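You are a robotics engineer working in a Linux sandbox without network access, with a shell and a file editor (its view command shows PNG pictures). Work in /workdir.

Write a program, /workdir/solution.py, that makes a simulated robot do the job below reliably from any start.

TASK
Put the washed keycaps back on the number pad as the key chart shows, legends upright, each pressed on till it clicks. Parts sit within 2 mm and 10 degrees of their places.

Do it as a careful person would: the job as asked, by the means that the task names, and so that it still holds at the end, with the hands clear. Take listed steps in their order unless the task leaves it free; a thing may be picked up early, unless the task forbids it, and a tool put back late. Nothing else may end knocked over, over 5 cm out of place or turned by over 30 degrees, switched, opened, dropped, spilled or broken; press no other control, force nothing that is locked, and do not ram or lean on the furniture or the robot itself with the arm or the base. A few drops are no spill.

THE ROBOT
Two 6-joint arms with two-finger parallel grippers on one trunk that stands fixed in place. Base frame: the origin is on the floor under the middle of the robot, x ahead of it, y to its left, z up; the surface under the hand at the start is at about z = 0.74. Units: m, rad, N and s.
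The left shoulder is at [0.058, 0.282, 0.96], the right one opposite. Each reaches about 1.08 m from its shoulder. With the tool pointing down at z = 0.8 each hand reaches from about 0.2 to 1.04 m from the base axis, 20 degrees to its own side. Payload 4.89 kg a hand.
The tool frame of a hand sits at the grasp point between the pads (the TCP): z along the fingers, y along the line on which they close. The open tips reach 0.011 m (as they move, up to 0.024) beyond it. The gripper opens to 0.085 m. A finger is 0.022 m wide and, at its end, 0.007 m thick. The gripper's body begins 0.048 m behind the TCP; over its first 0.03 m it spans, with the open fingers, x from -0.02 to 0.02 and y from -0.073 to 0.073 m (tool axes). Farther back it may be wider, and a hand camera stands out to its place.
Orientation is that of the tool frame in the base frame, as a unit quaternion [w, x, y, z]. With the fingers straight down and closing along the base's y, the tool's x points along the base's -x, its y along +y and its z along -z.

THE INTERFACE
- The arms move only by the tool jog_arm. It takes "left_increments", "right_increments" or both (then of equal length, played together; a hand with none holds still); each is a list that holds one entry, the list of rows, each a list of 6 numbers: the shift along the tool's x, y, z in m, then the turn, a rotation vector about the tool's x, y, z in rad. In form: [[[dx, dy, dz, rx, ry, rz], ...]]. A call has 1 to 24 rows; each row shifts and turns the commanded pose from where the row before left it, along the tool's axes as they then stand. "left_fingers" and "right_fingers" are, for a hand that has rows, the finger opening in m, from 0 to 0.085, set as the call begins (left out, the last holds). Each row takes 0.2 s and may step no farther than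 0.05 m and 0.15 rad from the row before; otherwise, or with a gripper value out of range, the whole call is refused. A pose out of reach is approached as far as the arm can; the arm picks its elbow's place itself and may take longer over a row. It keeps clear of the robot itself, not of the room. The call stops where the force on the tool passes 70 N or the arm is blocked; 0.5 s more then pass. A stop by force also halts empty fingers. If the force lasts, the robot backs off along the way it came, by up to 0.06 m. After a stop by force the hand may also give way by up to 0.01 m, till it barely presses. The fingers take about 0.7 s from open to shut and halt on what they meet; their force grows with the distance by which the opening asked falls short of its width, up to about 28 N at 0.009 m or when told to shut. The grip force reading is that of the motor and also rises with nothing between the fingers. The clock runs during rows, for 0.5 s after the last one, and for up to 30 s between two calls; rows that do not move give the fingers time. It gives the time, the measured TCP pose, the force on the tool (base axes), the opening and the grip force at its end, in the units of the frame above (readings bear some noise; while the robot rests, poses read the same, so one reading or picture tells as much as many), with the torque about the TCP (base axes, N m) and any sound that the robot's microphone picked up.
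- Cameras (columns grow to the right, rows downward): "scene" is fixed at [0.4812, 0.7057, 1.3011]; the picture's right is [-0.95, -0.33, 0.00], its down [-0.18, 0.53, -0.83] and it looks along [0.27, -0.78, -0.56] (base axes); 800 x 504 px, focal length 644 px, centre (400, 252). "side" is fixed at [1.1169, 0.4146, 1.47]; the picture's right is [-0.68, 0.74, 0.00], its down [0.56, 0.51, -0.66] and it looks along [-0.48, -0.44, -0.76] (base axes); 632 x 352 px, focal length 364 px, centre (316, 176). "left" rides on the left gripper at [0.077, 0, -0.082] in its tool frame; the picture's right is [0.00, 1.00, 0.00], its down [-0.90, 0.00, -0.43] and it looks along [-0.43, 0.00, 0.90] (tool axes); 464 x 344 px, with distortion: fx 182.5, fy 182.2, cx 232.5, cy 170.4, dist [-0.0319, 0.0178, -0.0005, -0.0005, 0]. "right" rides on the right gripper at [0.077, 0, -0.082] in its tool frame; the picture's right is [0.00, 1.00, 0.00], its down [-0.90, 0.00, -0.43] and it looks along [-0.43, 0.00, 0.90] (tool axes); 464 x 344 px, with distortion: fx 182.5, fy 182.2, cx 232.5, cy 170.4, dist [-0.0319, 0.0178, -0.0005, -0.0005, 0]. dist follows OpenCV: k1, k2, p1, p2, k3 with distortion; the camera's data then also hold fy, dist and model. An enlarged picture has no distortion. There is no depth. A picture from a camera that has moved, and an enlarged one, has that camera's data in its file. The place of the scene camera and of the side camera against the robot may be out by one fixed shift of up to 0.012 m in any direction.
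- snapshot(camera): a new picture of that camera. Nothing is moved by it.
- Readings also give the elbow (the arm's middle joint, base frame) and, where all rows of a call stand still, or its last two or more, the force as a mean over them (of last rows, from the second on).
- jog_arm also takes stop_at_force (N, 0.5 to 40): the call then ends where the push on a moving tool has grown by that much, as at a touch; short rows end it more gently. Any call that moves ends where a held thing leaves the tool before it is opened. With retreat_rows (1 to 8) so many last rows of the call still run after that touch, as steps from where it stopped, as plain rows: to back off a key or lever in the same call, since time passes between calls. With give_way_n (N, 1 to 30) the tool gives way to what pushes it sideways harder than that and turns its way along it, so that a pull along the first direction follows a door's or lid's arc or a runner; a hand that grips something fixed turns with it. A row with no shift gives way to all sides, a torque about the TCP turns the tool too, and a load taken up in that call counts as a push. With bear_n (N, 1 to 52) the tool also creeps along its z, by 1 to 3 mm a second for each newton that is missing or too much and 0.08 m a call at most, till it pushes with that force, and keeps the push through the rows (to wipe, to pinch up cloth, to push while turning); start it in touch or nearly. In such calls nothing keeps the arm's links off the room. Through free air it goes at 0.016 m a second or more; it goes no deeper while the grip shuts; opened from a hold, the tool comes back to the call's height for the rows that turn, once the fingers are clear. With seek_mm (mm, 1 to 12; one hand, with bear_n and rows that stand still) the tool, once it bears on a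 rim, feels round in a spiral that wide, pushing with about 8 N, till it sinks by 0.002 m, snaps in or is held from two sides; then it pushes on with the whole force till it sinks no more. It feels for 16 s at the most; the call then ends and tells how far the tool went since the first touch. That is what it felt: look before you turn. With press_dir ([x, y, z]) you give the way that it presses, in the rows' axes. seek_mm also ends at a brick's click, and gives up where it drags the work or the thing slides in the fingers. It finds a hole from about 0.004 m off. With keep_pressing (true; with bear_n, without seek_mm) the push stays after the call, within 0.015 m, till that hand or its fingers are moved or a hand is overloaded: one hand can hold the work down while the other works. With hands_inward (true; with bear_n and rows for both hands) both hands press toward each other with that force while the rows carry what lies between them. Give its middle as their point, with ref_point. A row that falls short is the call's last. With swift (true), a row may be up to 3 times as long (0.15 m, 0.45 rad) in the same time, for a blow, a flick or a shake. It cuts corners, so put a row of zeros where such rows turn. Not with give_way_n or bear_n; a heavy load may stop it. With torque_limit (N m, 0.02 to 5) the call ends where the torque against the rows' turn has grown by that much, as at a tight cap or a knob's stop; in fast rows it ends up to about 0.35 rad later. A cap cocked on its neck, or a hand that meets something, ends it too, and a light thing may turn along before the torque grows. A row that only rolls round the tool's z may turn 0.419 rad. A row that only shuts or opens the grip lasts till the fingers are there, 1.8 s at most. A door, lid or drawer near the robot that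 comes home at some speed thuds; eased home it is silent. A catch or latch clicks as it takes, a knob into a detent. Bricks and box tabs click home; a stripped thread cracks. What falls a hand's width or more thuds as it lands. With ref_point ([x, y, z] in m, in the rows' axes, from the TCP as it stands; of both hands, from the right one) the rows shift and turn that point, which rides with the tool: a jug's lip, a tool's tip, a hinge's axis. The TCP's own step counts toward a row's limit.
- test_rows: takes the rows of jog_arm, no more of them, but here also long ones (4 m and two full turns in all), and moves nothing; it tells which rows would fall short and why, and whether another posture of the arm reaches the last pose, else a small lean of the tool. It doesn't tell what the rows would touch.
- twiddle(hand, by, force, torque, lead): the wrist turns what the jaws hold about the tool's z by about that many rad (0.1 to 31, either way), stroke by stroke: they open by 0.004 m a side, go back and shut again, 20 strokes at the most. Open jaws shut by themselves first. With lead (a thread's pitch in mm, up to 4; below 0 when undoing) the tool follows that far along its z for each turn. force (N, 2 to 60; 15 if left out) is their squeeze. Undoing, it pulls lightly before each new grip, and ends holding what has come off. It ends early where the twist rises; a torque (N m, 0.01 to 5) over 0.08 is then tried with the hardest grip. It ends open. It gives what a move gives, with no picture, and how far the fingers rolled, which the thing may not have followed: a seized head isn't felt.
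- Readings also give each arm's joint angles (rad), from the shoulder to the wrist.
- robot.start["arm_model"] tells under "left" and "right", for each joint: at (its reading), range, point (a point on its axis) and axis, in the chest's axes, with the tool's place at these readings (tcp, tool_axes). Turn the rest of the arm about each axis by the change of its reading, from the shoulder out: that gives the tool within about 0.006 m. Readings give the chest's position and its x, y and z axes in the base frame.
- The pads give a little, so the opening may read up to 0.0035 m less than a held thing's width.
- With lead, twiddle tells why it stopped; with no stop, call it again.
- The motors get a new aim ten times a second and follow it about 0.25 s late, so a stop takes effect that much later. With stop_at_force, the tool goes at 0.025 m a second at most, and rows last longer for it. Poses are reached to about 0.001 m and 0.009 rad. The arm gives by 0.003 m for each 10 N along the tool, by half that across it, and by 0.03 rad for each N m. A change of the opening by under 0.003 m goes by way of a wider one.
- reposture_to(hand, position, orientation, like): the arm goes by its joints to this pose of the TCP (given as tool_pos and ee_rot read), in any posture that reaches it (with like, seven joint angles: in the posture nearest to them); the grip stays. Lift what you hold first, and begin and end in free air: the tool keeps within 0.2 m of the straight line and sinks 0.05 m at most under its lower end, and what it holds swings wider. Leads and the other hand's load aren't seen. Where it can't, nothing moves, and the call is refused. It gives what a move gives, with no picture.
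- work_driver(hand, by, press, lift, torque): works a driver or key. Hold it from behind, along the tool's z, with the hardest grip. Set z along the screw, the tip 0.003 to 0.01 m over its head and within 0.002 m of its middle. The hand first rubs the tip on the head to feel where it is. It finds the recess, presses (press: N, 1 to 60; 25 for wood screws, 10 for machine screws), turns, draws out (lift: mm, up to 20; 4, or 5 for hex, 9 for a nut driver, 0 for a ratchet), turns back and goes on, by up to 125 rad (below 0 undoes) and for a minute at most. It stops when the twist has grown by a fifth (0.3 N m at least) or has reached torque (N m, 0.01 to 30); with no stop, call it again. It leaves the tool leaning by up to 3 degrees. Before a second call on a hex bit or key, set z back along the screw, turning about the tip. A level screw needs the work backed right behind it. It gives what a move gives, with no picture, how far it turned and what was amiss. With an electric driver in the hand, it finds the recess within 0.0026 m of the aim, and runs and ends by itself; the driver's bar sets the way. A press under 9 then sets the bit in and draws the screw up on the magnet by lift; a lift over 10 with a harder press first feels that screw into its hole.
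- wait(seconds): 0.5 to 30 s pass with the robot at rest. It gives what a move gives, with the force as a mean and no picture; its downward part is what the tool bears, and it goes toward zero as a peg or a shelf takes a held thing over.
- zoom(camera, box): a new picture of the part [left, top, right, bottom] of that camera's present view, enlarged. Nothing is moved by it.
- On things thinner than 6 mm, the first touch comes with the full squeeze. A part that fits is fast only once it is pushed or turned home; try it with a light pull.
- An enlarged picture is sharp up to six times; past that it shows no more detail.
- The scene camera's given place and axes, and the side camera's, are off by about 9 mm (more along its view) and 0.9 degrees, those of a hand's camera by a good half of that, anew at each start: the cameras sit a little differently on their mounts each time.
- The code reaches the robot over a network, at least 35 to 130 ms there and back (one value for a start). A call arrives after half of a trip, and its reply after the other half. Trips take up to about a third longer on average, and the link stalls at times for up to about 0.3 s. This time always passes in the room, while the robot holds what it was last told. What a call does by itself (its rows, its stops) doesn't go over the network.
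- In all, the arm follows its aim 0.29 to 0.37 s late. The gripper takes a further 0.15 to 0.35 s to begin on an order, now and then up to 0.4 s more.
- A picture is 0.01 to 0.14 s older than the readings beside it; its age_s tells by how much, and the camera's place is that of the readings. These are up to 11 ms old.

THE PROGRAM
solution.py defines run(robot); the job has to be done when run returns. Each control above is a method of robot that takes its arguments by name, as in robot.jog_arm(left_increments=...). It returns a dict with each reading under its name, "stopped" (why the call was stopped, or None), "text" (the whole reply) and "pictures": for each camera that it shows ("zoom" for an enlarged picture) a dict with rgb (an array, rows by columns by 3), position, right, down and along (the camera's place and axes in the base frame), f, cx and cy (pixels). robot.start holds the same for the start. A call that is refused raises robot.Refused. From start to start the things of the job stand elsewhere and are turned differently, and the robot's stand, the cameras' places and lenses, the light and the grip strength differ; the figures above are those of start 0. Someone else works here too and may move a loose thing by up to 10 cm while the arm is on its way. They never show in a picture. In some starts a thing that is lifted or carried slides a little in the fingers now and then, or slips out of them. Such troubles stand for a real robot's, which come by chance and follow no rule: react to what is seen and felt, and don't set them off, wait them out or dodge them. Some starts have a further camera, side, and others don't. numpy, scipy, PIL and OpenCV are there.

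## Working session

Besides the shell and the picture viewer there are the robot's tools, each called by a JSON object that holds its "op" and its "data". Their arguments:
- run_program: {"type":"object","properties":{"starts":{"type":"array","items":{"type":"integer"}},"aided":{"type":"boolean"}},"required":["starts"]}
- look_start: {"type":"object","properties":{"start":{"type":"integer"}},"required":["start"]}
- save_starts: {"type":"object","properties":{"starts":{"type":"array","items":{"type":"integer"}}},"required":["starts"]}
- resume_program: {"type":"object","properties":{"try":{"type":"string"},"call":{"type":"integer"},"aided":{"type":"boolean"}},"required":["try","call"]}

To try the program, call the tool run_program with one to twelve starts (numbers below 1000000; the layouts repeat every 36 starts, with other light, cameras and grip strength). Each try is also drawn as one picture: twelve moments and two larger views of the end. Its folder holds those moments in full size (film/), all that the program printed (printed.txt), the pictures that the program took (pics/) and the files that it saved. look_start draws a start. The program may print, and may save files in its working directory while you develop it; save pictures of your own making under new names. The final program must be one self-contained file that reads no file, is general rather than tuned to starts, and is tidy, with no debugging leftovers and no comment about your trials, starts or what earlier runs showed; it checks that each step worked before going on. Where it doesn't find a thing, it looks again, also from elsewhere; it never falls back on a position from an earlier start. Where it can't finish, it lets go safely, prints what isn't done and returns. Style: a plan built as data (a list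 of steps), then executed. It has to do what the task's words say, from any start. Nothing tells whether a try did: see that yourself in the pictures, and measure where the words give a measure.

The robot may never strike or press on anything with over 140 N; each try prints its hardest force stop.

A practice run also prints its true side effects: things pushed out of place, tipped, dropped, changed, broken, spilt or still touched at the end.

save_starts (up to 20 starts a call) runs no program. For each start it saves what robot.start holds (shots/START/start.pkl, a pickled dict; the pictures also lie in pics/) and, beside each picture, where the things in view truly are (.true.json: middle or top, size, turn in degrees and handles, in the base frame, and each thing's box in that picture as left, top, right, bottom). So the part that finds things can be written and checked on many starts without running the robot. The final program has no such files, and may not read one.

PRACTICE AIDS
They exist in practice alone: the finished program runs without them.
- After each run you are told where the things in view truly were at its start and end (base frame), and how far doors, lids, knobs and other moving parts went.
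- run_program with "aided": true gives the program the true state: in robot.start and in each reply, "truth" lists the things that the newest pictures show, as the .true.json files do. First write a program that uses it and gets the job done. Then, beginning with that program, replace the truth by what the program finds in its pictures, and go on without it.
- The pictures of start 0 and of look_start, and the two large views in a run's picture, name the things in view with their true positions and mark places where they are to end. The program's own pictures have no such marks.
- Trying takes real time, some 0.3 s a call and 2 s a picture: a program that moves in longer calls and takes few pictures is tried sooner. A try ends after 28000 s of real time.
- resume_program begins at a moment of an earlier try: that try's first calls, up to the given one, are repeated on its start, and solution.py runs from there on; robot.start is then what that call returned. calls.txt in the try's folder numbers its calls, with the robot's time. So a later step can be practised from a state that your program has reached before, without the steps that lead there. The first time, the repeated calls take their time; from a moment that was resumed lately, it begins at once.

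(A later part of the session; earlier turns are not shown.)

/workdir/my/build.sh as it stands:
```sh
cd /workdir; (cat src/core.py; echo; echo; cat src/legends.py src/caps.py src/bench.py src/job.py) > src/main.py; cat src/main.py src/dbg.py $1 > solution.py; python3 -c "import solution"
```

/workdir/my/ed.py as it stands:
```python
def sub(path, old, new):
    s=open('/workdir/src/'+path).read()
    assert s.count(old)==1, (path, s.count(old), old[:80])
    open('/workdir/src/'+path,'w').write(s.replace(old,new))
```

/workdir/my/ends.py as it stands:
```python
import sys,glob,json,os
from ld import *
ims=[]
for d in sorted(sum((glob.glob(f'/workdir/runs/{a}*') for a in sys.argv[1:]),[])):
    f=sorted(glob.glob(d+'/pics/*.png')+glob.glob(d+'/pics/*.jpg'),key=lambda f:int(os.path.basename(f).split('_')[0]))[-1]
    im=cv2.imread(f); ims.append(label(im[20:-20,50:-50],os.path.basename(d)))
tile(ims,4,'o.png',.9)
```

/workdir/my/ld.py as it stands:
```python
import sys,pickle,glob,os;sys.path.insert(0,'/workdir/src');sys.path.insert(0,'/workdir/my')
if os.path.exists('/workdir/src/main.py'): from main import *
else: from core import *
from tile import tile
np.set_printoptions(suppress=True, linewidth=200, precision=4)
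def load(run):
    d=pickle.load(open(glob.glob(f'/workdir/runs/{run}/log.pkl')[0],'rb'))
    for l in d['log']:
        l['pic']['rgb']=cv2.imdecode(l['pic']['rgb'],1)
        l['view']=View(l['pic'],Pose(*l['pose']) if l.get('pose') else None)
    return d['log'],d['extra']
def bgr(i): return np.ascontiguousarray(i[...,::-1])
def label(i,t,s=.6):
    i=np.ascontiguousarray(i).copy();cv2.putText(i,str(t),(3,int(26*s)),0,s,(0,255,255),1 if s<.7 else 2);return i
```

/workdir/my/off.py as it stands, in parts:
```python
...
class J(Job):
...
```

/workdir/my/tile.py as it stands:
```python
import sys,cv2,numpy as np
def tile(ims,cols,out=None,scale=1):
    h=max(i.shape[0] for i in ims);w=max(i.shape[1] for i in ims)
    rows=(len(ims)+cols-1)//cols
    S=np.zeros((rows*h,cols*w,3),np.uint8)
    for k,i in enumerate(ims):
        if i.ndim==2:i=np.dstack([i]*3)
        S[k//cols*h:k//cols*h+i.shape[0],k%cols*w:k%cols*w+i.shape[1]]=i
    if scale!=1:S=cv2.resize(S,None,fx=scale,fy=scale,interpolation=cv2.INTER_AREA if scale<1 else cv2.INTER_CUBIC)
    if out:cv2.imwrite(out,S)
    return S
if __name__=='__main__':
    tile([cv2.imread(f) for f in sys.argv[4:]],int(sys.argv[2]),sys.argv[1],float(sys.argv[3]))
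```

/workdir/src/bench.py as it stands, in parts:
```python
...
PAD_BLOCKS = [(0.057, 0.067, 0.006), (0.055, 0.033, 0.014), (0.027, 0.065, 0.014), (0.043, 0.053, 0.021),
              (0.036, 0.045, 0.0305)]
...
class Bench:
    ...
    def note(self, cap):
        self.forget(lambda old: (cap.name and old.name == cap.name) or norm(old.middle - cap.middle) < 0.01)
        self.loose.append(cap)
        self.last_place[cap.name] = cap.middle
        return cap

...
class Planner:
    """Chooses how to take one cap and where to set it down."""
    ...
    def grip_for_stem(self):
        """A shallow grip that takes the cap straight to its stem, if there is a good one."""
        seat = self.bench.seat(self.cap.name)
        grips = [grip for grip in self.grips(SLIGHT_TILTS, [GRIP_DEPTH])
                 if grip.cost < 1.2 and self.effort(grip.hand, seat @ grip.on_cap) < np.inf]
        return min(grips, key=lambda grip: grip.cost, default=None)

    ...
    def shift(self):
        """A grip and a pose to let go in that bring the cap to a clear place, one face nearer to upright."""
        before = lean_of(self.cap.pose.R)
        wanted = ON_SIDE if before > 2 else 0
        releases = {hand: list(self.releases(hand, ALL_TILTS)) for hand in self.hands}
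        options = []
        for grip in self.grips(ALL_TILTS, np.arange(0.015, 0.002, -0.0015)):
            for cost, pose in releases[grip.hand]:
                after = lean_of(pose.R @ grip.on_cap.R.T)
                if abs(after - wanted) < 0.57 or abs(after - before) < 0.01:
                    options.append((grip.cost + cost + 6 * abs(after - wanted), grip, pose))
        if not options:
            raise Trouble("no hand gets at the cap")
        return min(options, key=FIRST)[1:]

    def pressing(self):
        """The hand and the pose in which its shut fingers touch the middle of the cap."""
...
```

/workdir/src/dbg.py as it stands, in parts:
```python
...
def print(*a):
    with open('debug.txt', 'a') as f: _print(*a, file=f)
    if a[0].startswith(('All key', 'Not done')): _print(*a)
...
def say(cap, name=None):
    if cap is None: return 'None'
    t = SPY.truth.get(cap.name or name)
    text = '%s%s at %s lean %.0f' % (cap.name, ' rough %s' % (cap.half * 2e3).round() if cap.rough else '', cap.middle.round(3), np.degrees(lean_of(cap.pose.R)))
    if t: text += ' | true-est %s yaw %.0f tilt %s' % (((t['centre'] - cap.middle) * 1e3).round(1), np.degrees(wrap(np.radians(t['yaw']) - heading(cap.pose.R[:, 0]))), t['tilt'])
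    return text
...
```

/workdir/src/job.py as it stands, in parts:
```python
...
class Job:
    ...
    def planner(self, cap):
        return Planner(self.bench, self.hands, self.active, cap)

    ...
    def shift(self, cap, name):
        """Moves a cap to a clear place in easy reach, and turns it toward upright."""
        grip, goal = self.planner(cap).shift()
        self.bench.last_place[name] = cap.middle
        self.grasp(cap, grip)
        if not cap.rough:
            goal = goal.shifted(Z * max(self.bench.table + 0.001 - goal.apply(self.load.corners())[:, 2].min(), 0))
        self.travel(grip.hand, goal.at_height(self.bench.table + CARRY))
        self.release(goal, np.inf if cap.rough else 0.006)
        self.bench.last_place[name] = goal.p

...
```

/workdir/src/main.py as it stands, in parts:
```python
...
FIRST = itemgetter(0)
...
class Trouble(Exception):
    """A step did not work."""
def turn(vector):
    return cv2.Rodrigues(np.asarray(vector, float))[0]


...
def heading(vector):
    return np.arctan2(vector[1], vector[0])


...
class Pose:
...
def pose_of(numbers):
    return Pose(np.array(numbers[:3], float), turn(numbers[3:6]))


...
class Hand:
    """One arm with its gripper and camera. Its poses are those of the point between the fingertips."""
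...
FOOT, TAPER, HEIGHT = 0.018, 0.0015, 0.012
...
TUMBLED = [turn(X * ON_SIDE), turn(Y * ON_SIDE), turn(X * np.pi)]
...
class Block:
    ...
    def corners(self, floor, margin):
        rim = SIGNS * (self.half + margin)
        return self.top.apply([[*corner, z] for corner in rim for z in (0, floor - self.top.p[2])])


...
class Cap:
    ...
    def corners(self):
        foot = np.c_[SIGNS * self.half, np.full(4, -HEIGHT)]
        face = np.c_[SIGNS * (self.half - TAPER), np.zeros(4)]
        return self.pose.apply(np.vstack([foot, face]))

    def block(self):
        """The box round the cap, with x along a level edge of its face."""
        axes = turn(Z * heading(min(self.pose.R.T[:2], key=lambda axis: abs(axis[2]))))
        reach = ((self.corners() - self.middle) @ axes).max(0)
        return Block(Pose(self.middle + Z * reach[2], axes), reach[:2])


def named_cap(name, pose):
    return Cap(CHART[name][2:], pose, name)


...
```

{"op": "run_program", "data": {"starts": [14,15,16,17,18,19,20,21,22,23,24,25]}}

```text
start 14: the program ran to its end; ended at 784 s after 426 calls; force stops 0; side effects: none; picture: runs/023_start14/film.png
truly, at the start (base frame, m): num lock keycap middle [0.914, -0.095, 0.746], turned -60.0 degrees; divide keycap middle [0.632, 0.066, 0.746], turned 152.0 degrees; times keycap middle [0.839, -0.22, 0.746], turned 79.0 degrees; minus keycap middle [0.798, 0.202, 0.746], turned 131.0 degrees; one keycap middle [0.632, 0.209, 0.746], turned 79.0 degrees; two keycap middle [0.724, -0.07, 0.746], turned 124.0 degrees; three keycap middle [0.87, 0.204, 0.746], turned -171.0 degrees; four keycap middle [0.631, 0.141, 0.746], turned 80.0 degrees; five keycap middle [0.788, 0.151, 0.746], turned -4.0 degrees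; six keycap middle [0.673, 0.091, 0.746], turned -107.0 degrees; seven keycap middle [0.814, -0.085, 0.746], turned -42.0 degrees; eight keycap middle [0.913, 0.02, 0.746], turned 125.0 degrees; nine keycap middle [0.772, -0.035, 0.746], turned 164.0 degrees; plus keycap middle [0.652, -0.079, 0.746], turned 166.0 degrees; enter keycap middle [0.736, 0.132, 0.746], turned -161.0 degrees; zero keycap middle [0.886, -0.145, 0.746], turned 161.0 degrees
truly, at the end (base frame, m): num lock keycap middle [0.859, 0.069, 0.771], turned -94.0 degrees; divide keycap middle [0.859, 0.05, 0.771], turned -85.0 degrees; times keycap middle [0.859, 0.031, 0.771], turned -91.0 degrees; minus keycap middle [0.859, 0.012, 0.771], turned -86.0 degrees; one keycap middle [0.801, 0.069, 0.771], turned -90.0 degrees; two keycap middle [0.801, 0.05, 0.771], turned -89.0 degrees; three keycap middle [0.801, 0.031, 0.771], turned -89.0 degrees; four keycap middle [0.821, 0.069, 0.771], turned -90.0 degrees; five keycap middle [0.82, 0.05, 0.771], turned -90.0 degrees; six keycap middle [0.82, 0.031, 0.771], turned -90.0 degrees; seven keycap middle [0.84, 0.069, 0.771], turned -89.0 degrees; eight keycap middle [0.84, 0.05, 0.771], turned -90.0 degrees; nine keycap middle [0.84, 0.031, 0.771], turned -90.0 degrees; plus keycap middle [0.83, 0.012, 0.771], turned -90.0 degrees; enter keycap middle [0.792, 0.012, 0.771], turned -90.0 degrees; zero keycap middle [0.782, 0.059, 0.771], turned -90.0 degrees
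put_on_stem x did not work: stopped in row 12 (right hand): the held thing left the tool; the commanded pose is now the measured one
put_on_stem 2 did not work: stopped in row 22 (left hand): the held thing left the tool; the commanded pose is now the measured one
All keycaps are clicked on.

start 15: the program ran to its end; ended at 674 s after 377 calls; force stops 0; side effects: none; picture: runs/023_start15/film.png
truly, at the start (base frame, m): num lock keycap middle [0.65, -0.014, 0.746], turned -95.0 degrees; divide keycap middle [0.731, 0.268, 0.746], turned 31.0 degrees; times keycap middle [0.915, 0.238, 0.746], turned 140.0 degrees; minus keycap middle [0.734, 0.14, 0.746], turned -88.0 degrees; one keycap middle [0.85, 0.189, 0.746], turned -124.0 degrees; two keycap middle [0.652, 0.063, 0.746], turned -70.0 degrees; three keycap middle [0.803, 0.16, 0.746], turned -175.0 degrees; four keycap middle [0.677, 0.168, 0.746], turned -67.0 degrees; five keycap middle [0.787, -0.151, 0.746], turned 40.0 degrees; six keycap middle [0.798, 0.2, 0.746], turned 43.0 degrees; seven keycap middle [0.932, 0.286, 0.746], turned 113.0 degrees; eight keycap middle [0.957, -0.023, 0.746], turned -123.0 degrees; nine keycap middle [0.848, -0.048, 0.746], turned -108.0 degrees; plus keycap middle [0.719, -0.007, 0.746], turned 19.0 degrees; enter keycap middle [0.737, 0.19, 0.746], turned 131.0 degrees; zero keycap middle [0.82, -0.09, 0.746], turned 170.0 degrees
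truly, at the end (base frame, m): num lock keycap middle [0.858, 0.119, 0.771], turned -91.0 degrees; divide keycap middle [0.858, 0.1, 0.771], turned -91.0 degrees; times keycap middle [0.858, 0.081, 0.771], turned -89.0 degrees; minus keycap middle [0.859, 0.062, 0.771], turned -91.0 degrees; one keycap middle [0.801, 0.119, 0.771], turned -90.0 degrees; two keycap middle [0.801, 0.1, 0.771], turned -90.0 degrees; three keycap middle [0.801, 0.081, 0.771], turned -90.0 degrees; four keycap middle [0.82, 0.119, 0.771], turned -90.0 degrees; five keycap middle [0.82, 0.1, 0.771], turned -89.0 degrees; six keycap middle [0.82, 0.081, 0.771], turned -91.0 degrees; seven keycap middle [0.839, 0.119, 0.771], turned -91.0 degrees; eight keycap middle [0.839, 0.1, 0.771], turned -90.0 degrees; nine keycap middle [0.839, 0.081, 0.771], turned -90.0 degrees; plus keycap middle [0.83, 0.062, 0.771], turned -90.0 degrees; enter keycap middle [0.792, 0.061, 0.771], turned -90.0 degrees; zero keycap middle [0.782, 0.109, 0.771], turned -90.0 degrees
All keycaps are clicked on.

start 16: the program ran to its end; ended at 676 s after 377 calls; force stops 0; side effects: none; picture: runs/023_start16/film.png
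truly, at the start (base frame, m): num lock keycap middle [0.894, -0.099, 0.746], turned -114.0 degrees; divide keycap middle [0.797, 0.252, 0.746], turned -40.0 degrees; times keycap middle [0.826, -0.129, 0.746], turned 25.0 degrees; minus keycap middle [0.909, 0.11, 0.746], turned -116.0 degrees; one keycap middle [0.811, -0.042, 0.746], turned -65.0 degrees; two keycap middle [0.925, 0.155, 0.746], turned -115.0 degrees; three keycap middle [0.871, -0.018, 0.746], turned 169.0 degrees; four keycap middle [0.764, 0.295, 0.746], turned -88.0 degrees; five keycap middle [0.72, 0.147, 0.746], turned 56.0 degrees; six keycap middle [0.66, 0.062, 0.746], turned -73.0 degrees; seven keycap middle [0.784, -0.127, 0.746], turned 146.0 degrees; eight keycap middle [0.74, 0.228, 0.746], turned -26.0 degrees; nine keycap middle [0.877, 0.163, 0.746], turned 131.0 degrees; plus keycap middle [0.684, 0.276, 0.746], turned -149.0 degrees; enter keycap middle [0.844, 0.203, 0.746], turned -96.0 degrees; zero keycap middle [0.724, 0.053, 0.746], turned 126.0 degrees
truly, at the end (base frame, m): num lock keycap middle [0.859, 0.119, 0.771], turned -90.0 degrees; divide keycap middle [0.859, 0.1, 0.771], turned -89.0 degrees; times keycap middle [0.859, 0.08, 0.771], turned -93.0 degrees; minus keycap middle [0.859, 0.061, 0.771], turned -90.0 degrees; one keycap middle [0.801, 0.119, 0.771], turned -91.0 degrees; two keycap middle [0.801, 0.1, 0.771], turned -90.0 degrees; three keycap middle [0.801, 0.081, 0.771], turned -90.0 degrees; four keycap middle [0.821, 0.119, 0.771], turned -90.0 degrees; five keycap middle [0.82, 0.1, 0.771], turned -90.0 degrees; six keycap middle [0.82, 0.08, 0.771], turned -90.0 degrees; seven keycap middle [0.84, 0.119, 0.771], turned -89.0 degrees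; eight keycap middle [0.84, 0.1, 0.771], turned -91.0 degrees; nine keycap middle [0.84, 0.08, 0.771], turned -92.0 degrees; plus keycap middle [0.83, 0.061, 0.771], turned -90.0 degrees; enter keycap middle [0.792, 0.061, 0.771], turned -90.0 degrees; zero keycap middle [0.782, 0.109, 0.771], turned -90.0 degrees
All keycaps are clicked on.

start 17: the program ran to its end; ended at 707 s after 364 calls; force stops 0; side effects: none; picture: runs/023_start17/film.png
truly, at the start (base frame, m): num lock keycap middle [0.781, -0.235, 0.746], turned -106.0 degrees; divide keycap middle [0.655, 0.045, 0.746], turned -37.0 degrees; times keycap middle [0.883, -0.032, 0.746], turned -118.0 degrees; minus keycap middle [0.726, -0.053, 0.746], turned -53.0 degrees; one keycap middle [0.63, 0.111, 0.746], turned -1.0 degrees; two keycap middle [0.851, -0.086, 0.746], turned -161.0 degrees; three keycap middle [0.937, 0.063, 0.746], turned -28.0 degrees; four keycap middle [0.833, -0.13, 0.746], turned -151.0 degrees; five keycap middle [0.684, 0.125, 0.746], turned 110.0 degrees; six keycap middle [0.913, 0.188, 0.746], turned -99.0 degrees; seven keycap middle [0.712, 0.26, 0.746], turned -146.0 degrees; eight keycap middle [0.808, -0.067, 0.746], turned 25.0 degrees; nine keycap middle [0.875, -0.161, 0.746], turned 151.0 degrees; plus keycap middle [0.804, 0.152, 0.746], turned 13.0 degrees; enter keycap middle [0.803, -0.187, 0.746], turned 11.0 degrees; zero keycap middle [0.695, -0.202, 0.746], turned -147.0 degrees
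truly, at the end (base frame, m): num lock keycap middle [0.859, 0.069, 0.771], turned -90.0 degrees; divide keycap middle [0.859, 0.05, 0.771], turned -90.0 degrees; times keycap middle [0.859, 0.031, 0.771], turned -90.0 degrees; minus keycap middle [0.858, 0.011, 0.771], turned -90.0 degrees; one keycap middle [0.801, 0.069, 0.771], turned -90.0 degrees; two keycap middle [0.801, 0.05, 0.771], turned -92.0 degrees; three keycap middle [0.801, 0.031, 0.771], turned -90.0 degrees; four keycap middle [0.821, 0.069, 0.771], turned -90.0 degrees; five keycap middle [0.82, 0.05, 0.771], turned -90.0 degrees; six keycap middle [0.82, 0.031, 0.771], turned -90.0 degrees; seven keycap middle [0.84, 0.069, 0.771], turned -90.0 degrees; eight keycap middle [0.84, 0.05, 0.771], turned -90.0 degrees; nine keycap middle [0.839, 0.031, 0.771], turned -91.0 degrees; plus keycap middle [0.83, 0.012, 0.771], turned -90.0 degrees; enter keycap middle [0.792, 0.012, 0.771], turned -89.0 degrees; zero keycap middle [0.782, 0.059, 0.771], turned -90.0 degrees
All keycaps are clicked on.

start 18: the program ran to its end; ended at 936 s after 486 calls; force stops 0; side effects: none; picture: runs/023_start18/film.png
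truly, at the start (base frame, m): num lock keycap middle [0.631, -0.091, 0.746], turned 83.0 degrees; divide keycap middle [0.7, 0.141, 0.746], turned -125.0 degrees; times keycap middle [0.868, -0.066, 0.746], turned -64.0 degrees; minus keycap middle [0.754, -0.05, 0.746], turned 100.0 degrees; one keycap middle [0.836, -0.028, 0.746], turned 180.0 degrees; two keycap middle [0.907, 0.189, 0.746], turned -132.0 degrees; three keycap middle [0.708, 0.034, 0.746], turned 62.0 degrees; four keycap middle [0.904, 0.131, 0.746], turned 13.0 degrees; five keycap middle [0.731, -0.178, 0.746], turned 34.0 degrees; six keycap middle [0.651, -0.029, 0.746], turned 38.0 degrees; seven keycap middle [0.707, 0.082, 0.746], turned -1.0 degrees; eight keycap middle [0.814, -0.127, 0.746], turned 6.0 degrees; nine keycap middle [0.619, 0.13, 0.746], turned -108.0 degrees; plus keycap middle [0.695, -0.084, 0.746], turned -140.0 degrees; enter keycap middle [0.707, 0.216, 0.746], turned -30.0 degrees; zero keycap middle [0.945, 0.058, 0.746], turned -41.0 degrees
truly, at the end (base frame, m): num lock keycap middle [0.858, 0.068, 0.771], turned -90.0 degrees; divide keycap middle [0.858, 0.049, 0.771], turned -91.0 degrees; times keycap middle [0.858, 0.03, 0.771], turned -88.0 degrees; minus keycap middle [0.858, 0.011, 0.771], turned -89.0 degrees; one keycap middle [0.801, 0.068, 0.771], turned -90.0 degrees; two keycap middle [0.801, 0.049, 0.771], turned -90.0 degrees; three keycap middle [0.801, 0.03, 0.771], turned -90.0 degrees; four keycap middle [0.82, 0.068, 0.771], turned -90.0 degrees; five keycap middle [0.82, 0.049, 0.771], turned -91.0 degrees; six keycap middle [0.82, 0.03, 0.771], turned -89.0 degrees; seven keycap middle [0.839, 0.068, 0.771], turned -91.0 degrees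; eight keycap middle [0.839, 0.049, 0.771], turned -90.0 degrees; nine keycap middle [0.839, 0.03, 0.771], turned -90.0 degrees; plus keycap middle [0.83, 0.011, 0.771], turned -90.0 degrees; enter keycap middle [0.791, 0.011, 0.771], turned -90.0 degrees; zero keycap middle [0.782, 0.059, 0.771], turned -90.0 degrees
put_on_stem Num did not work: stopped in row 2 (left hand): the held thing left the tool; the commanded pose is now the measured one
put_on_stem Num did not work: stopped in row 10 (left hand): the held thing left the tool; the commanded pose is now the measured one
put_on_stem + did not work: stopped in row 15 (right hand): the held thing left the tool; the commanded pose is now the measured one
put_on_stem 5 did not work: stopped in row 16 (left hand): the held thing left the tool; the commanded pose is now the measured one
put_on_stem 3 did not work: stopped in row 7 (left hand): the held thing left the tool; the commanded pose is now the measured one
All keycaps are clicked on.

start 19: the program ran to its end; ended at 748 s after 386 calls; force stops 0; side effects: none; picture: runs/023_start19/film.png
truly, at the start (base frame, m): num lock keycap middle [0.72, 0.046, 0.746], turned -115.0 degrees; divide keycap middle [0.939, 0.228, 0.746], turned -22.0 degrees; times keycap middle [0.755, -0.146, 0.746], turned -172.0 degrees; minus keycap middle [0.819, 0.141, 0.746], turned -45.0 degrees; one keycap middle [0.906, 0.03, 0.746], turned -135.0 degrees; two keycap middle [0.843, 0.235, 0.746], turned 123.0 degrees; three keycap middle [0.786, -0.104, 0.746], turned 122.0 degrees; four keycap middle [0.731, 0.152, 0.746], turned -118.0 degrees; five keycap middle [0.672, 0.161, 0.746], turned 113.0 degrees; six keycap middle [0.73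, -0.06, 0.746], turned -23.0 degrees; seven keycap middle [0.846, -0.046, 0.746], turned 143.0 degrees; eight keycap middle [0.922, 0.125, 0.746], turned 120.0 degrees; nine keycap middle [0.686, -0.11, 0.746], turned 104.0 degrees; plus keycap middle [0.837, -0.132, 0.746], turned 19.0 degrees; enter keycap middle [0.771, 0.198, 0.746], turned -125.0 degrees; zero keycap middle [0.952, -0.12, 0.746], turned -95.0 degrees
truly, at the end (base frame, m): num lock keycap middle [0.858, 0.069, 0.771], turned -90.0 degrees; divide keycap middle [0.858, 0.05, 0.771], turned -89.0 degrees; times keycap middle [0.858, 0.031, 0.771], turned -90.0 degrees; minus keycap middle [0.858, 0.011, 0.771], turned -90.0 degrees; one keycap middle [0.906, 0.03, 0.746], turned -135.0 degrees; two keycap middle [0.801, 0.05, 0.771], turned -90.0 degrees; three keycap middle [0.801, 0.031, 0.771], turned -89.0 degrees; four keycap middle [0.82, 0.069, 0.771], turned -90.0 degrees; five keycap middle [0.82, 0.05, 0.771], turned -90.0 degrees; six keycap middle [0.82, 0.031, 0.771], turned -90.0 degrees; seven keycap middle [0.839, 0.069, 0.771], turned -90.0 degrees; eight keycap middle [0.839, 0.05, 0.771], turned -91.0 degrees; nine keycap middle [0.839, 0.031, 0.771], turned -89.0 degrees; plus keycap middle [0.83, 0.011, 0.771], turned -90.0 degrees; enter keycap middle [0.792, 0.011, 0.771], turned -88.0 degrees; zero keycap middle [0.782, 0.059, 0.771], turned -90.0 degrees
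take 8 did not work: the fingers did not get the cap
make_ready 1 did not work: no hand gets at the cap
make_ready 1 did not work: no hand gets at the cap
make_ready 1 did not work: no hand gets at the cap
make_ready 1 did not work: no hand gets at the cap
make_ready 1 did not work: no hand gets at the cap
make_ready 1 did not work: no hand gets at the cap
make_ready 1 did not work: no hand gets at the cap
make_ready 1 did not work: no hand gets at the cap
make_ready 1 did not work: no hand gets at the cap
Not done, these caps are not clicked on: 1

start 20: the program ran to its end; ended at 962 s after 478 calls; force stops 0; side effects: none; picture: runs/023_start20/film.png
truly, at the start (base frame, m): num lock keycap middle [0.8, -0.089, 0.746], turned 98.0 degrees; divide keycap middle [0.763, 0.186, 0.746], turned 31.0 degrees; times keycap middle [0.729, -0.008, 0.746], turned 123.0 degrees; minus keycap middle [0.93, -0.141, 0.746], turned -121.0 degrees; one keycap middle [0.65, 0.226, 0.746], turned 145.0 degrees; two keycap middle [0.723, 0.048, 0.746], turned 158.0 degrees; three keycap middle [0.824, 0.234, 0.746], turned 34.0 degrees; four keycap middle [0.901, 0.16, 0.746], turned -91.0 degrees; five keycap middle [0.868, -0.113, 0.746], turned -60.0 degrees; six keycap middle [0.741, 0.127, 0.746], turned 65.0 degrees; seven keycap middle [0.643, -0.018, 0.746], turned 18.0 degrees; eight keycap middle [0.71, 0.164, 0.746], turned 176.0 degrees; nine keycap middle [0.826, -0.232, 0.746], turned 110.0 degrees; plus keycap middle [0.913, 0.072, 0.746], turned 132.0 degrees; enter keycap middle [0.688, -0.08, 0.746], turned -98.0 degrees; zero keycap middle [0.811, 0.152, 0.746], turned 53.0 degrees
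truly, at the end (base frame, m): num lock keycap middle [0.858, 0.069, 0.771], turned -91.0 degrees; divide keycap middle [0.858, 0.049, 0.771], turned -91.0 degrees; times keycap middle [0.858, 0.03, 0.771], turned -91.0 degrees; minus keycap middle [0.858, 0.011, 0.771], turned -90.0 degrees; one keycap middle [0.801, 0.069, 0.771], turned -90.0 degrees; two keycap middle [0.801, 0.05, 0.771], turned -91.0 degrees; three keycap middle [0.801, 0.03, 0.771], turned -90.0 degrees; four keycap middle [0.82, 0.069, 0.771], turned -90.0 degrees; five keycap middle [0.82, 0.049, 0.771], turned -91.0 degrees; six keycap middle [0.82, 0.03, 0.771], turned -93.0 degrees; seven keycap middle [0.839, 0.069, 0.771], turned -91.0 degrees; eight keycap middle [0.839, 0.049, 0.771], turned -90.0 degrees; nine keycap middle [0.839, 0.03, 0.771], turned -90.0 degrees; plus keycap middle [0.83, 0.011, 0.771], turned -90.0 degrees; enter keycap middle [0.792, 0.011, 0.771], turned -90.0 degrees; zero keycap middle [0.782, 0.059, 0.771], turned -90.0 degrees
put_on_stem x did not work: stopped in row 8 (left hand): the held thing left the tool; the commanded pose is now the measured one
put_on_stem + did not work: the cap has moved in the fingers
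put_on_stem 6 did not work: stopped in row 24 (right hand): the held thing left the tool; the commanded pose is now the measured one
put_on_stem 6 did not work: stopped in row 24 (left hand): the held thing left the tool; the commanded pose is now the measured one
All keycaps are clicked on.

start 21: the program ran to its end; ended at 986 s after 516 calls; force stops 0; side effects: none; picture: runs/023_start21/film.png
truly, at the start (base frame, m): num lock keycap middle [0.808, -0.137, 0.746], turned 29.0 degrees; divide keycap middle [0.819, 0.169, 0.746], turned -159.0 degrees; times keycap middle [0.727, 0.107, 0.746], turned 31.0 degrees; minus keycap middle [0.97, 0.16, 0.746], turned 109.0 degrees; one keycap middle [0.725, 0.065, 0.746], turned 38.0 degrees; two keycap middle [0.975, 0.047, 0.746], turned 46.0 degrees; three keycap middle [0.684, 0.242, 0.746], turned -32.0 degrees; four keycap middle [0.762, 0.269, 0.746], turned 155.0 degrees; five keycap middle [0.934, -0.227, 0.746], turned 30.0 degrees; six keycap middle [0.835, 0.212, 0.746], turned -128.0 degrees; seven keycap middle [0.69, -0.215, 0.746], turned 40.0 degrees; eight keycap middle [0.905, 0.171, 0.746], turned -149.0 degrees; nine keycap middle [0.725, 0.001, 0.746], turned -127.0 degrees; plus keycap middle [0.632, 0.115, 0.746], turned -48.0 degrees; enter keycap middle [0.955, -0.014, 0.746], turned -98.0 degrees; zero keycap middle [0.81, -0.054, 0.746], turned -161.0 degrees
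truly, at the end (base frame, m): num lock keycap middle [0.858, 0.069, 0.771], turned -89.0 degrees; divide keycap middle [0.858, 0.05, 0.771], turned -90.0 degrees; times keycap middle [0.858, 0.03, 0.771], turned -90.0 degrees; minus keycap middle [0.858, 0.011, 0.771], turned -90.0 degrees; one keycap middle [0.801, 0.069, 0.771], turned -90.0 degrees; two keycap middle [0.801, 0.05, 0.771], turned -90.0 degrees; three keycap middle [0.801, 0.03, 0.771], turned -90.0 degrees; four keycap middle [0.82, 0.069, 0.771], turned -90.0 degrees; five keycap middle [0.82, 0.05, 0.771], turned -92.0 degrees; six keycap middle [0.82, 0.03, 0.771], turned -90.0 degrees; seven keycap middle [0.839, 0.069, 0.771], turned -91.0 degrees; eight keycap middle [0.839, 0.05, 0.771], turned -90.0 degrees; nine keycap middle [0.839, 0.03, 0.771], turned -90.0 degrees; plus keycap middle [0.83, 0.011, 0.771], turned -90.0 degrees; enter keycap middle [0.792, 0.011, 0.771], turned -91.0 degrees; zero keycap middle [0.782, 0.059, 0.771], turned -90.0 degrees
make_ready - did not work: stopped in row 8 (left hand): the held thing left the tool; the commanded pose is now the measured one
put_on_stem + did not work: stopped in row 12 (left hand): the held thing left the tool; the commanded pose is now the measured one
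make_ready 1 did not work: the fingers did not get the cap
All keycaps are clicked on.

start 22: the program ran to its end; ended at 713 s after 397 calls; force stops 0; side effects: none; picture: runs/023_start22/film.png
truly, at the start (base frame, m): num lock keycap middle [0.814, -0.073, 0.746], turned -116.0 degrees; divide keycap middle [0.938, 0.273, 0.746], turned -20.0 degrees; times keycap middle [0.834, -0.034, 0.746], turned -25.0 degrees; minus keycap middle [0.967, 0.225, 0.746], turned -96.0 degrees; one keycap middle [0.626, -0.021, 0.746], turned -74.0 degrees; two keycap middle [0.855, -0.136, 0.746], turned 38.0 degrees; three keycap middle [0.765, 0.123, 0.746], turned -38.0 degrees; four keycap middle [0.892, 0.112, 0.746], turned 119.0 degrees; five keycap middle [0.733, 0.082, 0.746], turned 26.0 degrees; six keycap middle [0.777, 0.206, 0.746], turned -51.0 degrees; seven keycap middle [0.7, 0.003, 0.746], turned 140.0 degrees; eight keycap middle [0.878, -0.238, 0.746], turned 90.0 degrees; nine keycap middle [0.72, -0.065, 0.746], turned -122.0 degrees; plus keycap middle [0.78, -0.16, 0.746], turned 58.0 degrees; enter keycap middle [0.77, 0.269, 0.746], turned 150.0 degrees; zero keycap middle [0.825, 0.127, 0.746], turned -116.0 degrees
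truly, at the end (base frame, m): num lock keycap middle [0.859, 0.069, 0.771], turned -90.0 degrees; divide keycap middle [0.859, 0.049, 0.771], turned -89.0 degrees; times keycap middle [0.859, 0.03, 0.771], turned -93.0 degrees; minus keycap middle [0.859, 0.011, 0.771], turned -90.0 degrees; one keycap middle [0.801, 0.068, 0.771], turned -89.0 degrees; two keycap middle [0.801, 0.049, 0.771], turned -89.0 degrees; three keycap middle [0.801, 0.03, 0.771], turned -90.0 degrees; four keycap middle [0.82, 0.068, 0.771], turned -91.0 degrees; five keycap middle [0.82, 0.049, 0.771], turned -88.0 degrees; six keycap middle [0.82, 0.03, 0.771], turned -90.0 degrees; seven keycap middle [0.839, 0.068, 0.771], turned -90.0 degrees; eight keycap middle [0.839, 0.049, 0.771], turned -92.0 degrees; nine keycap middle [0.84, 0.03, 0.771], turned -90.0 degrees; plus keycap middle [0.83, 0.011, 0.771], turned -90.0 degrees; enter keycap middle [0.792, 0.011, 0.771], turned -90.0 degrees; zero keycap middle [0.782, 0.059, 0.771], turned -90.0 degrees
All keycaps are clicked on.

start 23: the program ran to its end; ended at 696 s after 362 calls; force stops 0; side effects: none; picture: runs/023_start23/film.png
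truly, at the start (base frame, m): num lock keycap middle [0.911, -0.076, 0.746], turned 121.0 degrees; divide keycap middle [0.674, -0.042, 0.746], turned -78.0 degrees; times keycap middle [0.949, 0.097, 0.746], turned -19.0 degrees; minus keycap middle [0.671, 0.284, 0.746], turned 164.0 degrees; one keycap middle [0.749, 0.202, 0.746], turned -52.0 degrees; two keycap middle [0.723, -0.14, 0.746], turned 142.0 degrees; three keycap middle [0.824, 0.228, 0.746], turned 58.0 degrees; four keycap middle [0.894, -0.036, 0.746], turned 74.0 degrees; five keycap middle [0.642, 0.13, 0.746], turned 139.0 degrees; six keycap middle [0.807, 0.153, 0.746], turned -139.0 degrees; seven keycap middle [0.765, 0.148, 0.746], turned -81.0 degrees; eight keycap middle [0.794, -0.048, 0.746], turned -88.0 degrees; nine keycap middle [0.709, 0.059, 0.746], turned -106.0 degrees; plus keycap middle [0.672, 0.007, 0.746], turned -145.0 degrees; enter keycap middle [0.734, -0.055, 0.746], turned -34.0 degrees; zero keycap middle [0.655, 0.07, 0.746], turned -146.0 degrees
truly, at the end (base frame, m): num lock keycap middle [0.858, 0.068, 0.771], turned -89.0 degrees; divide keycap middle [0.858, 0.049, 0.771], turned -90.0 degrees; times keycap middle [0.858, 0.03, 0.771], turned -89.0 degrees; minus keycap middle [0.858, 0.011, 0.771], turned -90.0 degrees; one keycap middle [0.801, 0.068, 0.771], turned -90.0 degrees; two keycap middle [0.801, 0.049, 0.771], turned -90.0 degrees; three keycap middle [0.801, 0.03, 0.771], turned -91.0 degrees; four keycap middle [0.82, 0.068, 0.771], turned -88.0 degrees; five keycap middle [0.82, 0.049, 0.771], turned -90.0 degrees; six keycap middle [0.82, 0.03, 0.771], turned -90.0 degrees; seven keycap middle [0.839, 0.068, 0.771], turned -90.0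 degrees; eight keycap middle [0.839, 0.049, 0.771], turned -90.0 degrees; nine keycap middle [0.839, 0.03, 0.771], turned -90.0 degrees; plus keycap middle [0.83, 0.011, 0.771], turned -88.0 degrees; enter keycap middle [0.792, 0.011, 0.771], turned -90.0 degrees; zero keycap middle [0.782, 0.059, 0.771], turned -90.0 degrees
All keycaps are clicked on.

start 24: the program ran to its end; ended at 716 s after 401 calls; force stops 0; side effects: none; picture: runs/023_start24/film.png
truly, at the start (base frame, m): num lock keycap middle [0.632, -0.099, 0.746], turned -9.0 degrees; divide keycap middle [0.808, 0.114, 0.746], turned 172.0 degrees; times keycap middle [0.923, 0.037, 0.746], turned 174.0 degrees; minus keycap middle [0.656, 0.157, 0.746], turned 163.0 degrees; one keycap middle [0.866, 0.129, 0.746], turned -147.0 degrees; two keycap middle [0.769, -0.054, 0.746], turned -131.0 degrees; three keycap middle [0.737, 0.195, 0.746], turned 32.0 degrees; four keycap middle [0.848, 0.176, 0.746], turned -112.0 degrees; five keycap middle [0.816, 0.212, 0.746], turned 2.0 degrees; six keycap middle [0.707, 0.089, 0.746], turned 58.0 degrees; seven keycap middle [0.843, 0.256, 0.746], turned 145.0 degrees; eight keycap middle [0.833, -0.126, 0.746], turned -162.0 degrees; nine keycap middle [0.809, -0.222, 0.746], turned 41.0 degrees; plus keycap middle [0.673, 0.008, 0.746], turned 158.0 degrees; enter keycap middle [0.725, 0.128, 0.746], turned 87.0 degrees; zero keycap middle [0.85, -0.042, 0.746], turned 9.0 degrees
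truly, at the end (base frame, m): num lock keycap middle [0.858, 0.069, 0.771], turned -90.0 degrees; divide keycap middle [0.858, 0.05, 0.771], turned -90.0 degrees; times keycap middle [0.858, 0.03, 0.771], turned -89.0 degrees; minus keycap middle [0.858, 0.011, 0.771], turned -90.0 degrees; one keycap middle [0.801, 0.069, 0.771], turned -90.0 degrees; two keycap middle [0.801, 0.05, 0.771], turned -88.0 degrees; three keycap middle [0.801, 0.031, 0.771], turned -90.0 degrees; four keycap middle [0.82, 0.069, 0.771], turned -90.0 degrees; five keycap middle [0.82, 0.05, 0.771], turned -90.0 degrees; six keycap middle [0.82, 0.03, 0.771], turned -89.0 degrees; seven keycap middle [0.839, 0.069, 0.771], turned -90.0 degrees; eight keycap middle [0.839, 0.05, 0.771], turned -88.0 degrees; nine keycap middle [0.839, 0.03, 0.771], turned -90.0 degrees; plus keycap middle [0.83, 0.011, 0.771], turned -89.0 degrees; enter keycap middle [0.792, 0.011, 0.771], turned -90.0 degrees; zero keycap middle [0.782, 0.059, 0.771], turned -90.0 degrees
take 8 did not work: the cap is no longer as it was seen
All keycaps are clicked on.

start 25: the program ran to its end; ended at 687 s after 389 calls; force stops 0; side effects: none; picture: runs/023_start25/film.png
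truly, at the start (base frame, m): num lock keycap middle [0.725, -0.06, 0.746], turned -179.0 degrees; divide keycap middle [0.759, 0.271, 0.746], turned -118.0 degrees; times keycap middle [0.777, -0.153, 0.746], turned -135.0 degrees; minus keycap middle [0.813, 0.232, 0.746], turned 34.0 degrees; one keycap middle [0.617, 0.193, 0.746], turned -118.0 degrees; two keycap middle [0.698, 0.057, 0.746], turned -66.0 degrees; three keycap middle [0.708, 0.309, 0.746], turned -140.0 degrees; four keycap middle [0.736, -0.002, 0.746], turned -70.0 degrees; five keycap middle [0.682, 0.197, 0.746], turned 138.0 degrees; six keycap middle [0.859, 0.253, 0.746], turned -100.0 degrees; seven keycap middle [0.765, -0.194, 0.746], turned -82.0 degrees; eight keycap middle [0.638, -0.075, 0.746], turned -65.0 degrees; nine keycap middle [0.782, -0.084, 0.746], turned -91.0 degrees; plus keycap middle [0.668, 0.124, 0.746], turned 49.0 degrees; enter keycap middle [0.863, -0.013, 0.746], turned 51.0 degrees; zero keycap middle [0.866, -0.082, 0.746], turned 135.0 degrees
truly, at the end (base frame, m): num lock keycap middle [0.858, 0.119, 0.771], turned -90.0 degrees; divide keycap middle [0.858, 0.099, 0.771], turned -90.0 degrees; times keycap middle [0.858, 0.08, 0.771], turned -90.0 degrees; minus keycap middle [0.858, 0.061, 0.771], turned -90.0 degrees; one keycap middle [0.801, 0.119, 0.771], turned -90.0 degrees; two keycap middle [0.801, 0.099, 0.771], turned -90.0 degrees; three keycap middle [0.801, 0.08, 0.771], turned -90.0 degrees; four keycap middle [0.82, 0.119, 0.771], turned -90.0 degrees; five keycap middle [0.82, 0.099, 0.771], turned -89.0 degrees; six keycap middle [0.82, 0.08, 0.771], turned -90.0 degrees; seven keycap middle [0.839, 0.119, 0.771], turned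 -90.0 degrees; eight keycap middle [0.839, 0.099, 0.771], turned -88.0 degrees; nine keycap middle [0.839, 0.08, 0.771], turned -92.0 degrees; plus keycap middle [0.83, 0.061, 0.771], turned -90.0 degrees; enter keycap middle [0.792, 0.061, 0.771], turned -91.0 degrees; zero keycap middle [0.782, 0.109, 0.771], turned -90.0 degrees
take Num did not work: the fingers did not get the cap
All keycaps are clicked on.
```

```bash
cd /workdir && cd my && python3 ends.py 023 && ls ../runs/023_start19 ../runs/023_start19/film | head -40; ls ../runs/023_start19/pics | wc -l
```

```text
../runs/023_start19:
calls.txt
film
film.png
pics
printed.txt
solution.py

../runs/023_start19/film:
00_0s.png
01_19s.png
02_63s.png
03_91s.png
04_135s.png
05_172s.png
06_247s.png
07_310s.png
08_431s.png
09_537s.png
10_702s.png
11_748s.png
260
```

View /workdir/my/o.png

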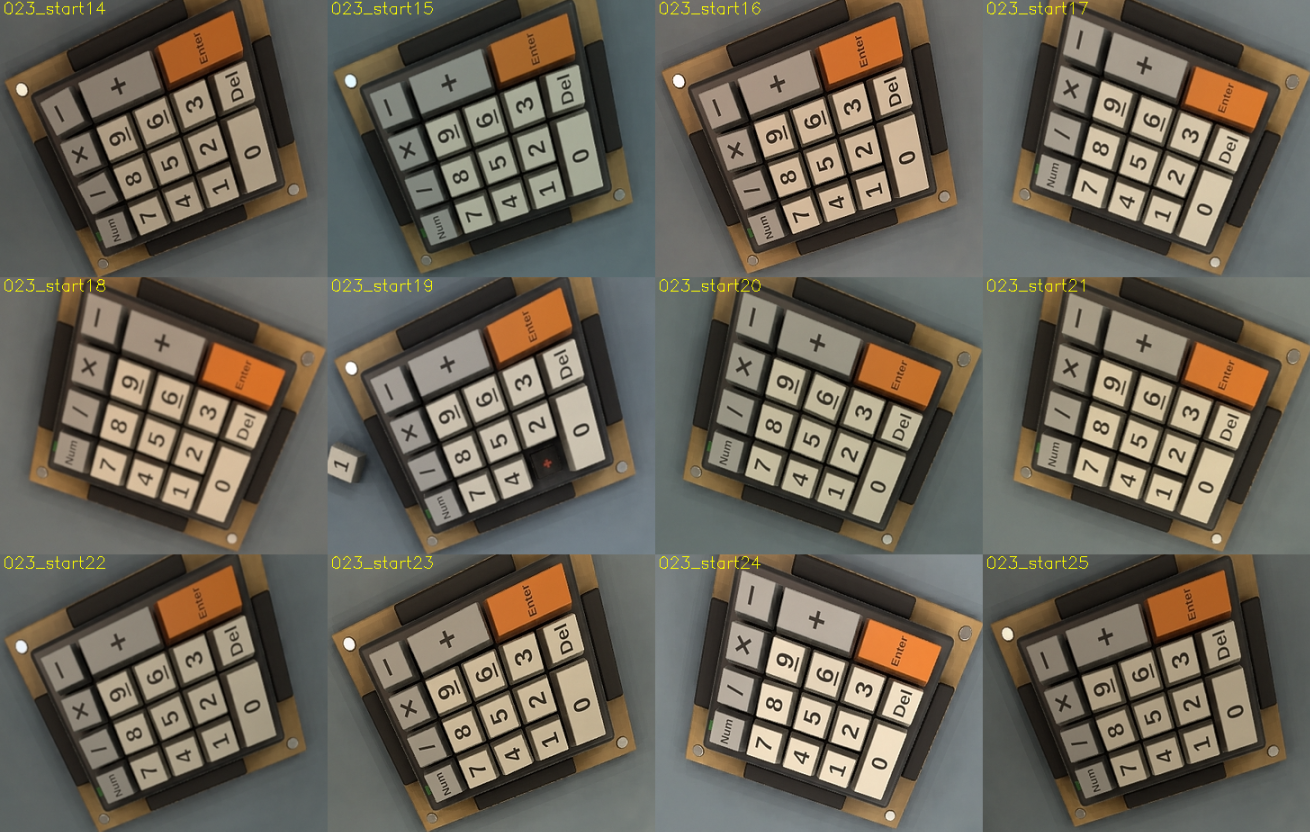

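View /workdir/runs/023_start19/film.png

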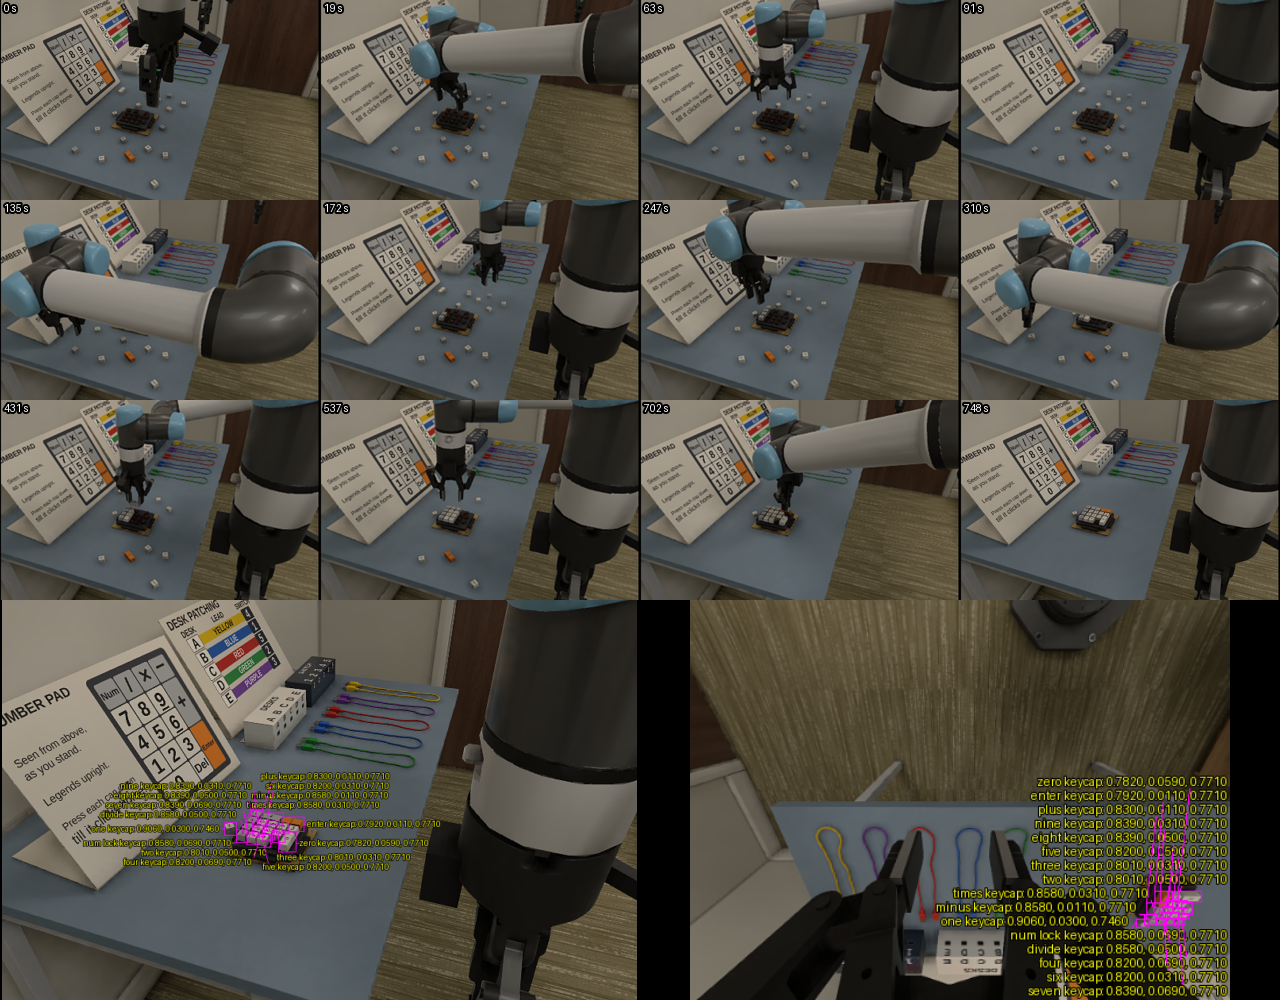

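```bash
cd /workdir && cat my/off.py my/ld.py; ls runs | tail -40 | tr '\n' ' '; python3 -c "
import pickle; L=pickle.load(open('my/layouts.pkl','rb')); print(type(L), len(L)); k=list(L)[0] if isinstance(L,dict) else 0; print(str(L[k])[:600])"; nproc; df -h . | tail -1
```

```text
from ld import *
class J(Job):
    def __init__(s,l,extra=None):
        s.bench=Bench(); st=l['state']; s.bench.pad=Pose(*st['pad']); s.bench.seated=st['seated']
        s.bench.loose=[Cap(a,Pose(p,R),n,r) for a,p,R,n,r in st['loose']]
        s.active=type('H',(),dict(table_hue=st['hue']))
        if extra: s.bench.bare=extra['bare'].copy(); s.bench.note_bare(l['view'],np.zeros(l['view'].rgb.shape[:2],np.uint8))
import sys,pickle,glob,os;sys.path.insert(0,'/workdir/src');sys.path.insert(0,'/workdir/my')
if os.path.exists('/workdir/src/main.py'): from main import *
else: from core import *
from tile import tile
np.set_printoptions(suppress=True, linewidth=200, precision=4)
def load(run):
    d=pickle.load(open(glob.glob(f'/workdir/runs/{run}/log.pkl')[0],'rb'))
    for l in d['log']:
        l['pic']['rgb']=cv2.imdecode(l['pic']['rgb'],1)
        l['view']=View(l['pic'],Pose(*l['pose']) if l.get('pose') else None)
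    return d['log'],d['extra']
def bgr(i): return np.ascontiguousarray(i[...,::-1])
def label(i,t,s=.6):
    i=np.ascontiguousarray(i).copy();cv2.putText(i,str(t),(3,int(26*s)),0,s,(0,255,255),1 if s<.7 else 2);return i
015_start10 015_start11 015_start12 015_start13 015_start2 015_start5 015_start6 015_start7 015_start8 015_start9 016_start10 017_start10 018_start10 019_start10 020_start10 020_start3 021_start1 021_start10 021_start11 021_start13 021_start5 021_start7 021_start8 021_start9 022_start0 022_start1 022_start11 022_start5 023_start14 023_start15 023_start16 023_start17 023_start18 023_start19 023_start20 023_start21 023_start22 023_start23 023_start24 023_start25 <class 'dict'> 35
(array([0.82, 0.09]), {'num lock keycap': {'name': 'num lock keycap', 'centre': [0.717, -0.088, 0.746], 'size': [0.018, 0.018, 0.012], 'yaw': 136.0, 'tilt': 0, 'foot_top_z': [0.74, 0.752], 'box': [63, 191, 76, 202]}, 'divide keycap': {'name': 'divide keycap', 'centre': [0.686, 0.257, 0.746], 'size': [0.018, 0.018, 0.012], 'yaw': -179.0, 'tilt': 0, 'foot_top_z': [0.74, 0.752], 'box': [217, 181, 225, 190]}, 'times keycap': {'name': 'times keycap', 'centre': [0.869, -0.073, 0.746], 'size': [0.018, 0.018, 0.012], 'yaw': -175.0, 'tilt': 0, 'foot_top_z': [0.74, 0.752], 'box': [91, 241, 102, 249]}, '
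2
/dev/vda        252G  3.8G   78G   5% /
```

```bash
cd /workdir && cmp solution.py src/main.py && cmp solution.py runs/023_start19/solution.py && cp src/main.py old/main_c.py && grep -n "no hand gets" src/*.py | grep -v main.py; ls shots | head -50 | tr '\n' ' '
```

```text
src/bench.py:218:            raise Trouble("no hand gets at the cap")
0 1 10 11 12 13 14 15 16 17 18 19 2 20 21 22 23 24 25 26 27 28 29 3 30 31 32 33 34 35 4 5 6 7 8 9 
```

```bash
cd /workdir && python3 - <<'E'
import sys; sys.path.insert(0,'my')
from ed import sub
sub('bench.py', '''        """A grip and a pose to let go in that bring the cap to a clear place, one face nearer to upright."""''',
 '''        """A grip and a pose to let go in that bring the cap to a clear place, one face nearer to upright, if any."""''')
sub('bench.py', '''        if not options:
            raise Trouble("no hand gets at the cap")
        return min(options, key=FIRST)[1:]

    def pressing''', '''        return min(options, key=FIRST)[1:] if options else None

    def pressing''')
sub('job.py', '''        """Moves a cap to a clear place in easy reach, and turns it toward upright."""
        grip, goal = self.planner(cap).shift()
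''', '''        """Moves a cap to a clear place in easy reach and turns it toward upright. Hemmed in, it is taken askew."""
        way = self.planner(cap).shift()
        if way is None:
            cap = self.bench.note(replace(cap, name=None, rough=True))
            way = self.planner(cap).shift()
        if way is None:
            raise Trouble("no hand gets at the cap")
        grip, goal = way
''')
E
sh my/build.sh; cat > my/mc.py <<'E'
from off import *
import time
log,extra=load('021_start7')
l=[x for x in log if x['state']['pad']][-1]
j=J(l,extra); b=j.bench
st=pickle.load(open('/workdir/shots/7/start.pkl','rb'))
R=type('R',(),dict(start=st))
hands=[Hand(R,s) for s in ('left','right')]
print(b.pad.p, len(b.seated))
def status(cap):
    b.loose=[c for c in b.loose if c is not cap]+[cap]
    if cap.name and Planner(b,hands,hands[0],cap).grip_for_stem(): return 'direct'
    if Planner(b,hands,hands[0],cap).shift(): return 'shift'
    c=replace(cap,name=None,rough=True); b.loose[-1]=c
    r=Planner(b,hands,hands[0],c).shift(); b.loose[-1]=cap
    return 'askew' if r else 'NONE'
if __name__=='__main__':
    b.loose=[]
    print('start19', status(named_cap('1',pose_of([b.pad.p[0]+0.086,b.pad.p[1]-0.01,b.table+HEIGHT,0,0,np.radians(-135)]))))
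    rng=np.random.default_rng(0); C=Counter(); t=time.time()
    while time.time()-t<240:
        name=rng.choice(['1','1','0']); att=rng.integers(4)
        A=turn(Z*rng.uniform(-3.14,3.14))@([np.eye(3)]+TUMBLED)[att]
        cap=named_cap(name,Pose(np.zeros(3),A))
        if att: cap.name=None
        side=rng.integers(4); d=turn(Z*side*np.pi/2)@X; n=b.pad.R@d; half=abs(d[:2])@PAD_BLOCKS[0][:2]
        gap=rng.uniform(0,0.012)
        p=b.pad.p+n*(half+gap-(cap.corners()@n).min())+np.cross(Z,n)*rng.uniform(-.055,.055)-Z*cap.corners()[:,2].min()
        cap.pose=Pose(p,A); b.loose=[]
        s=status(cap); C[name,int(att),s]+=1
        if s=='NONE': print(name,att,'side',side,'gap %.1f'%(gap*1e3),'yaw %.0f'%np.degrees(heading(cap.block().top.R[:,0])))
    for k in sorted(C): print(*k,C[k])
E
cd my && python3 mc.py
```

```text
[0.87   0.0399 0.74  ] 17
start19 askew
0 0 direct 20
0 0 shift 8
0 1 askew 4
0 1 shift 14
0 2 shift 33
0 3 shift 26
1 0 direct 39
1 0 shift 12
1 1 askew 5
1 1 shift 40
1 2 askew 2
1 2 shift 51
1 3 askew 1
1 3 shift 58
```

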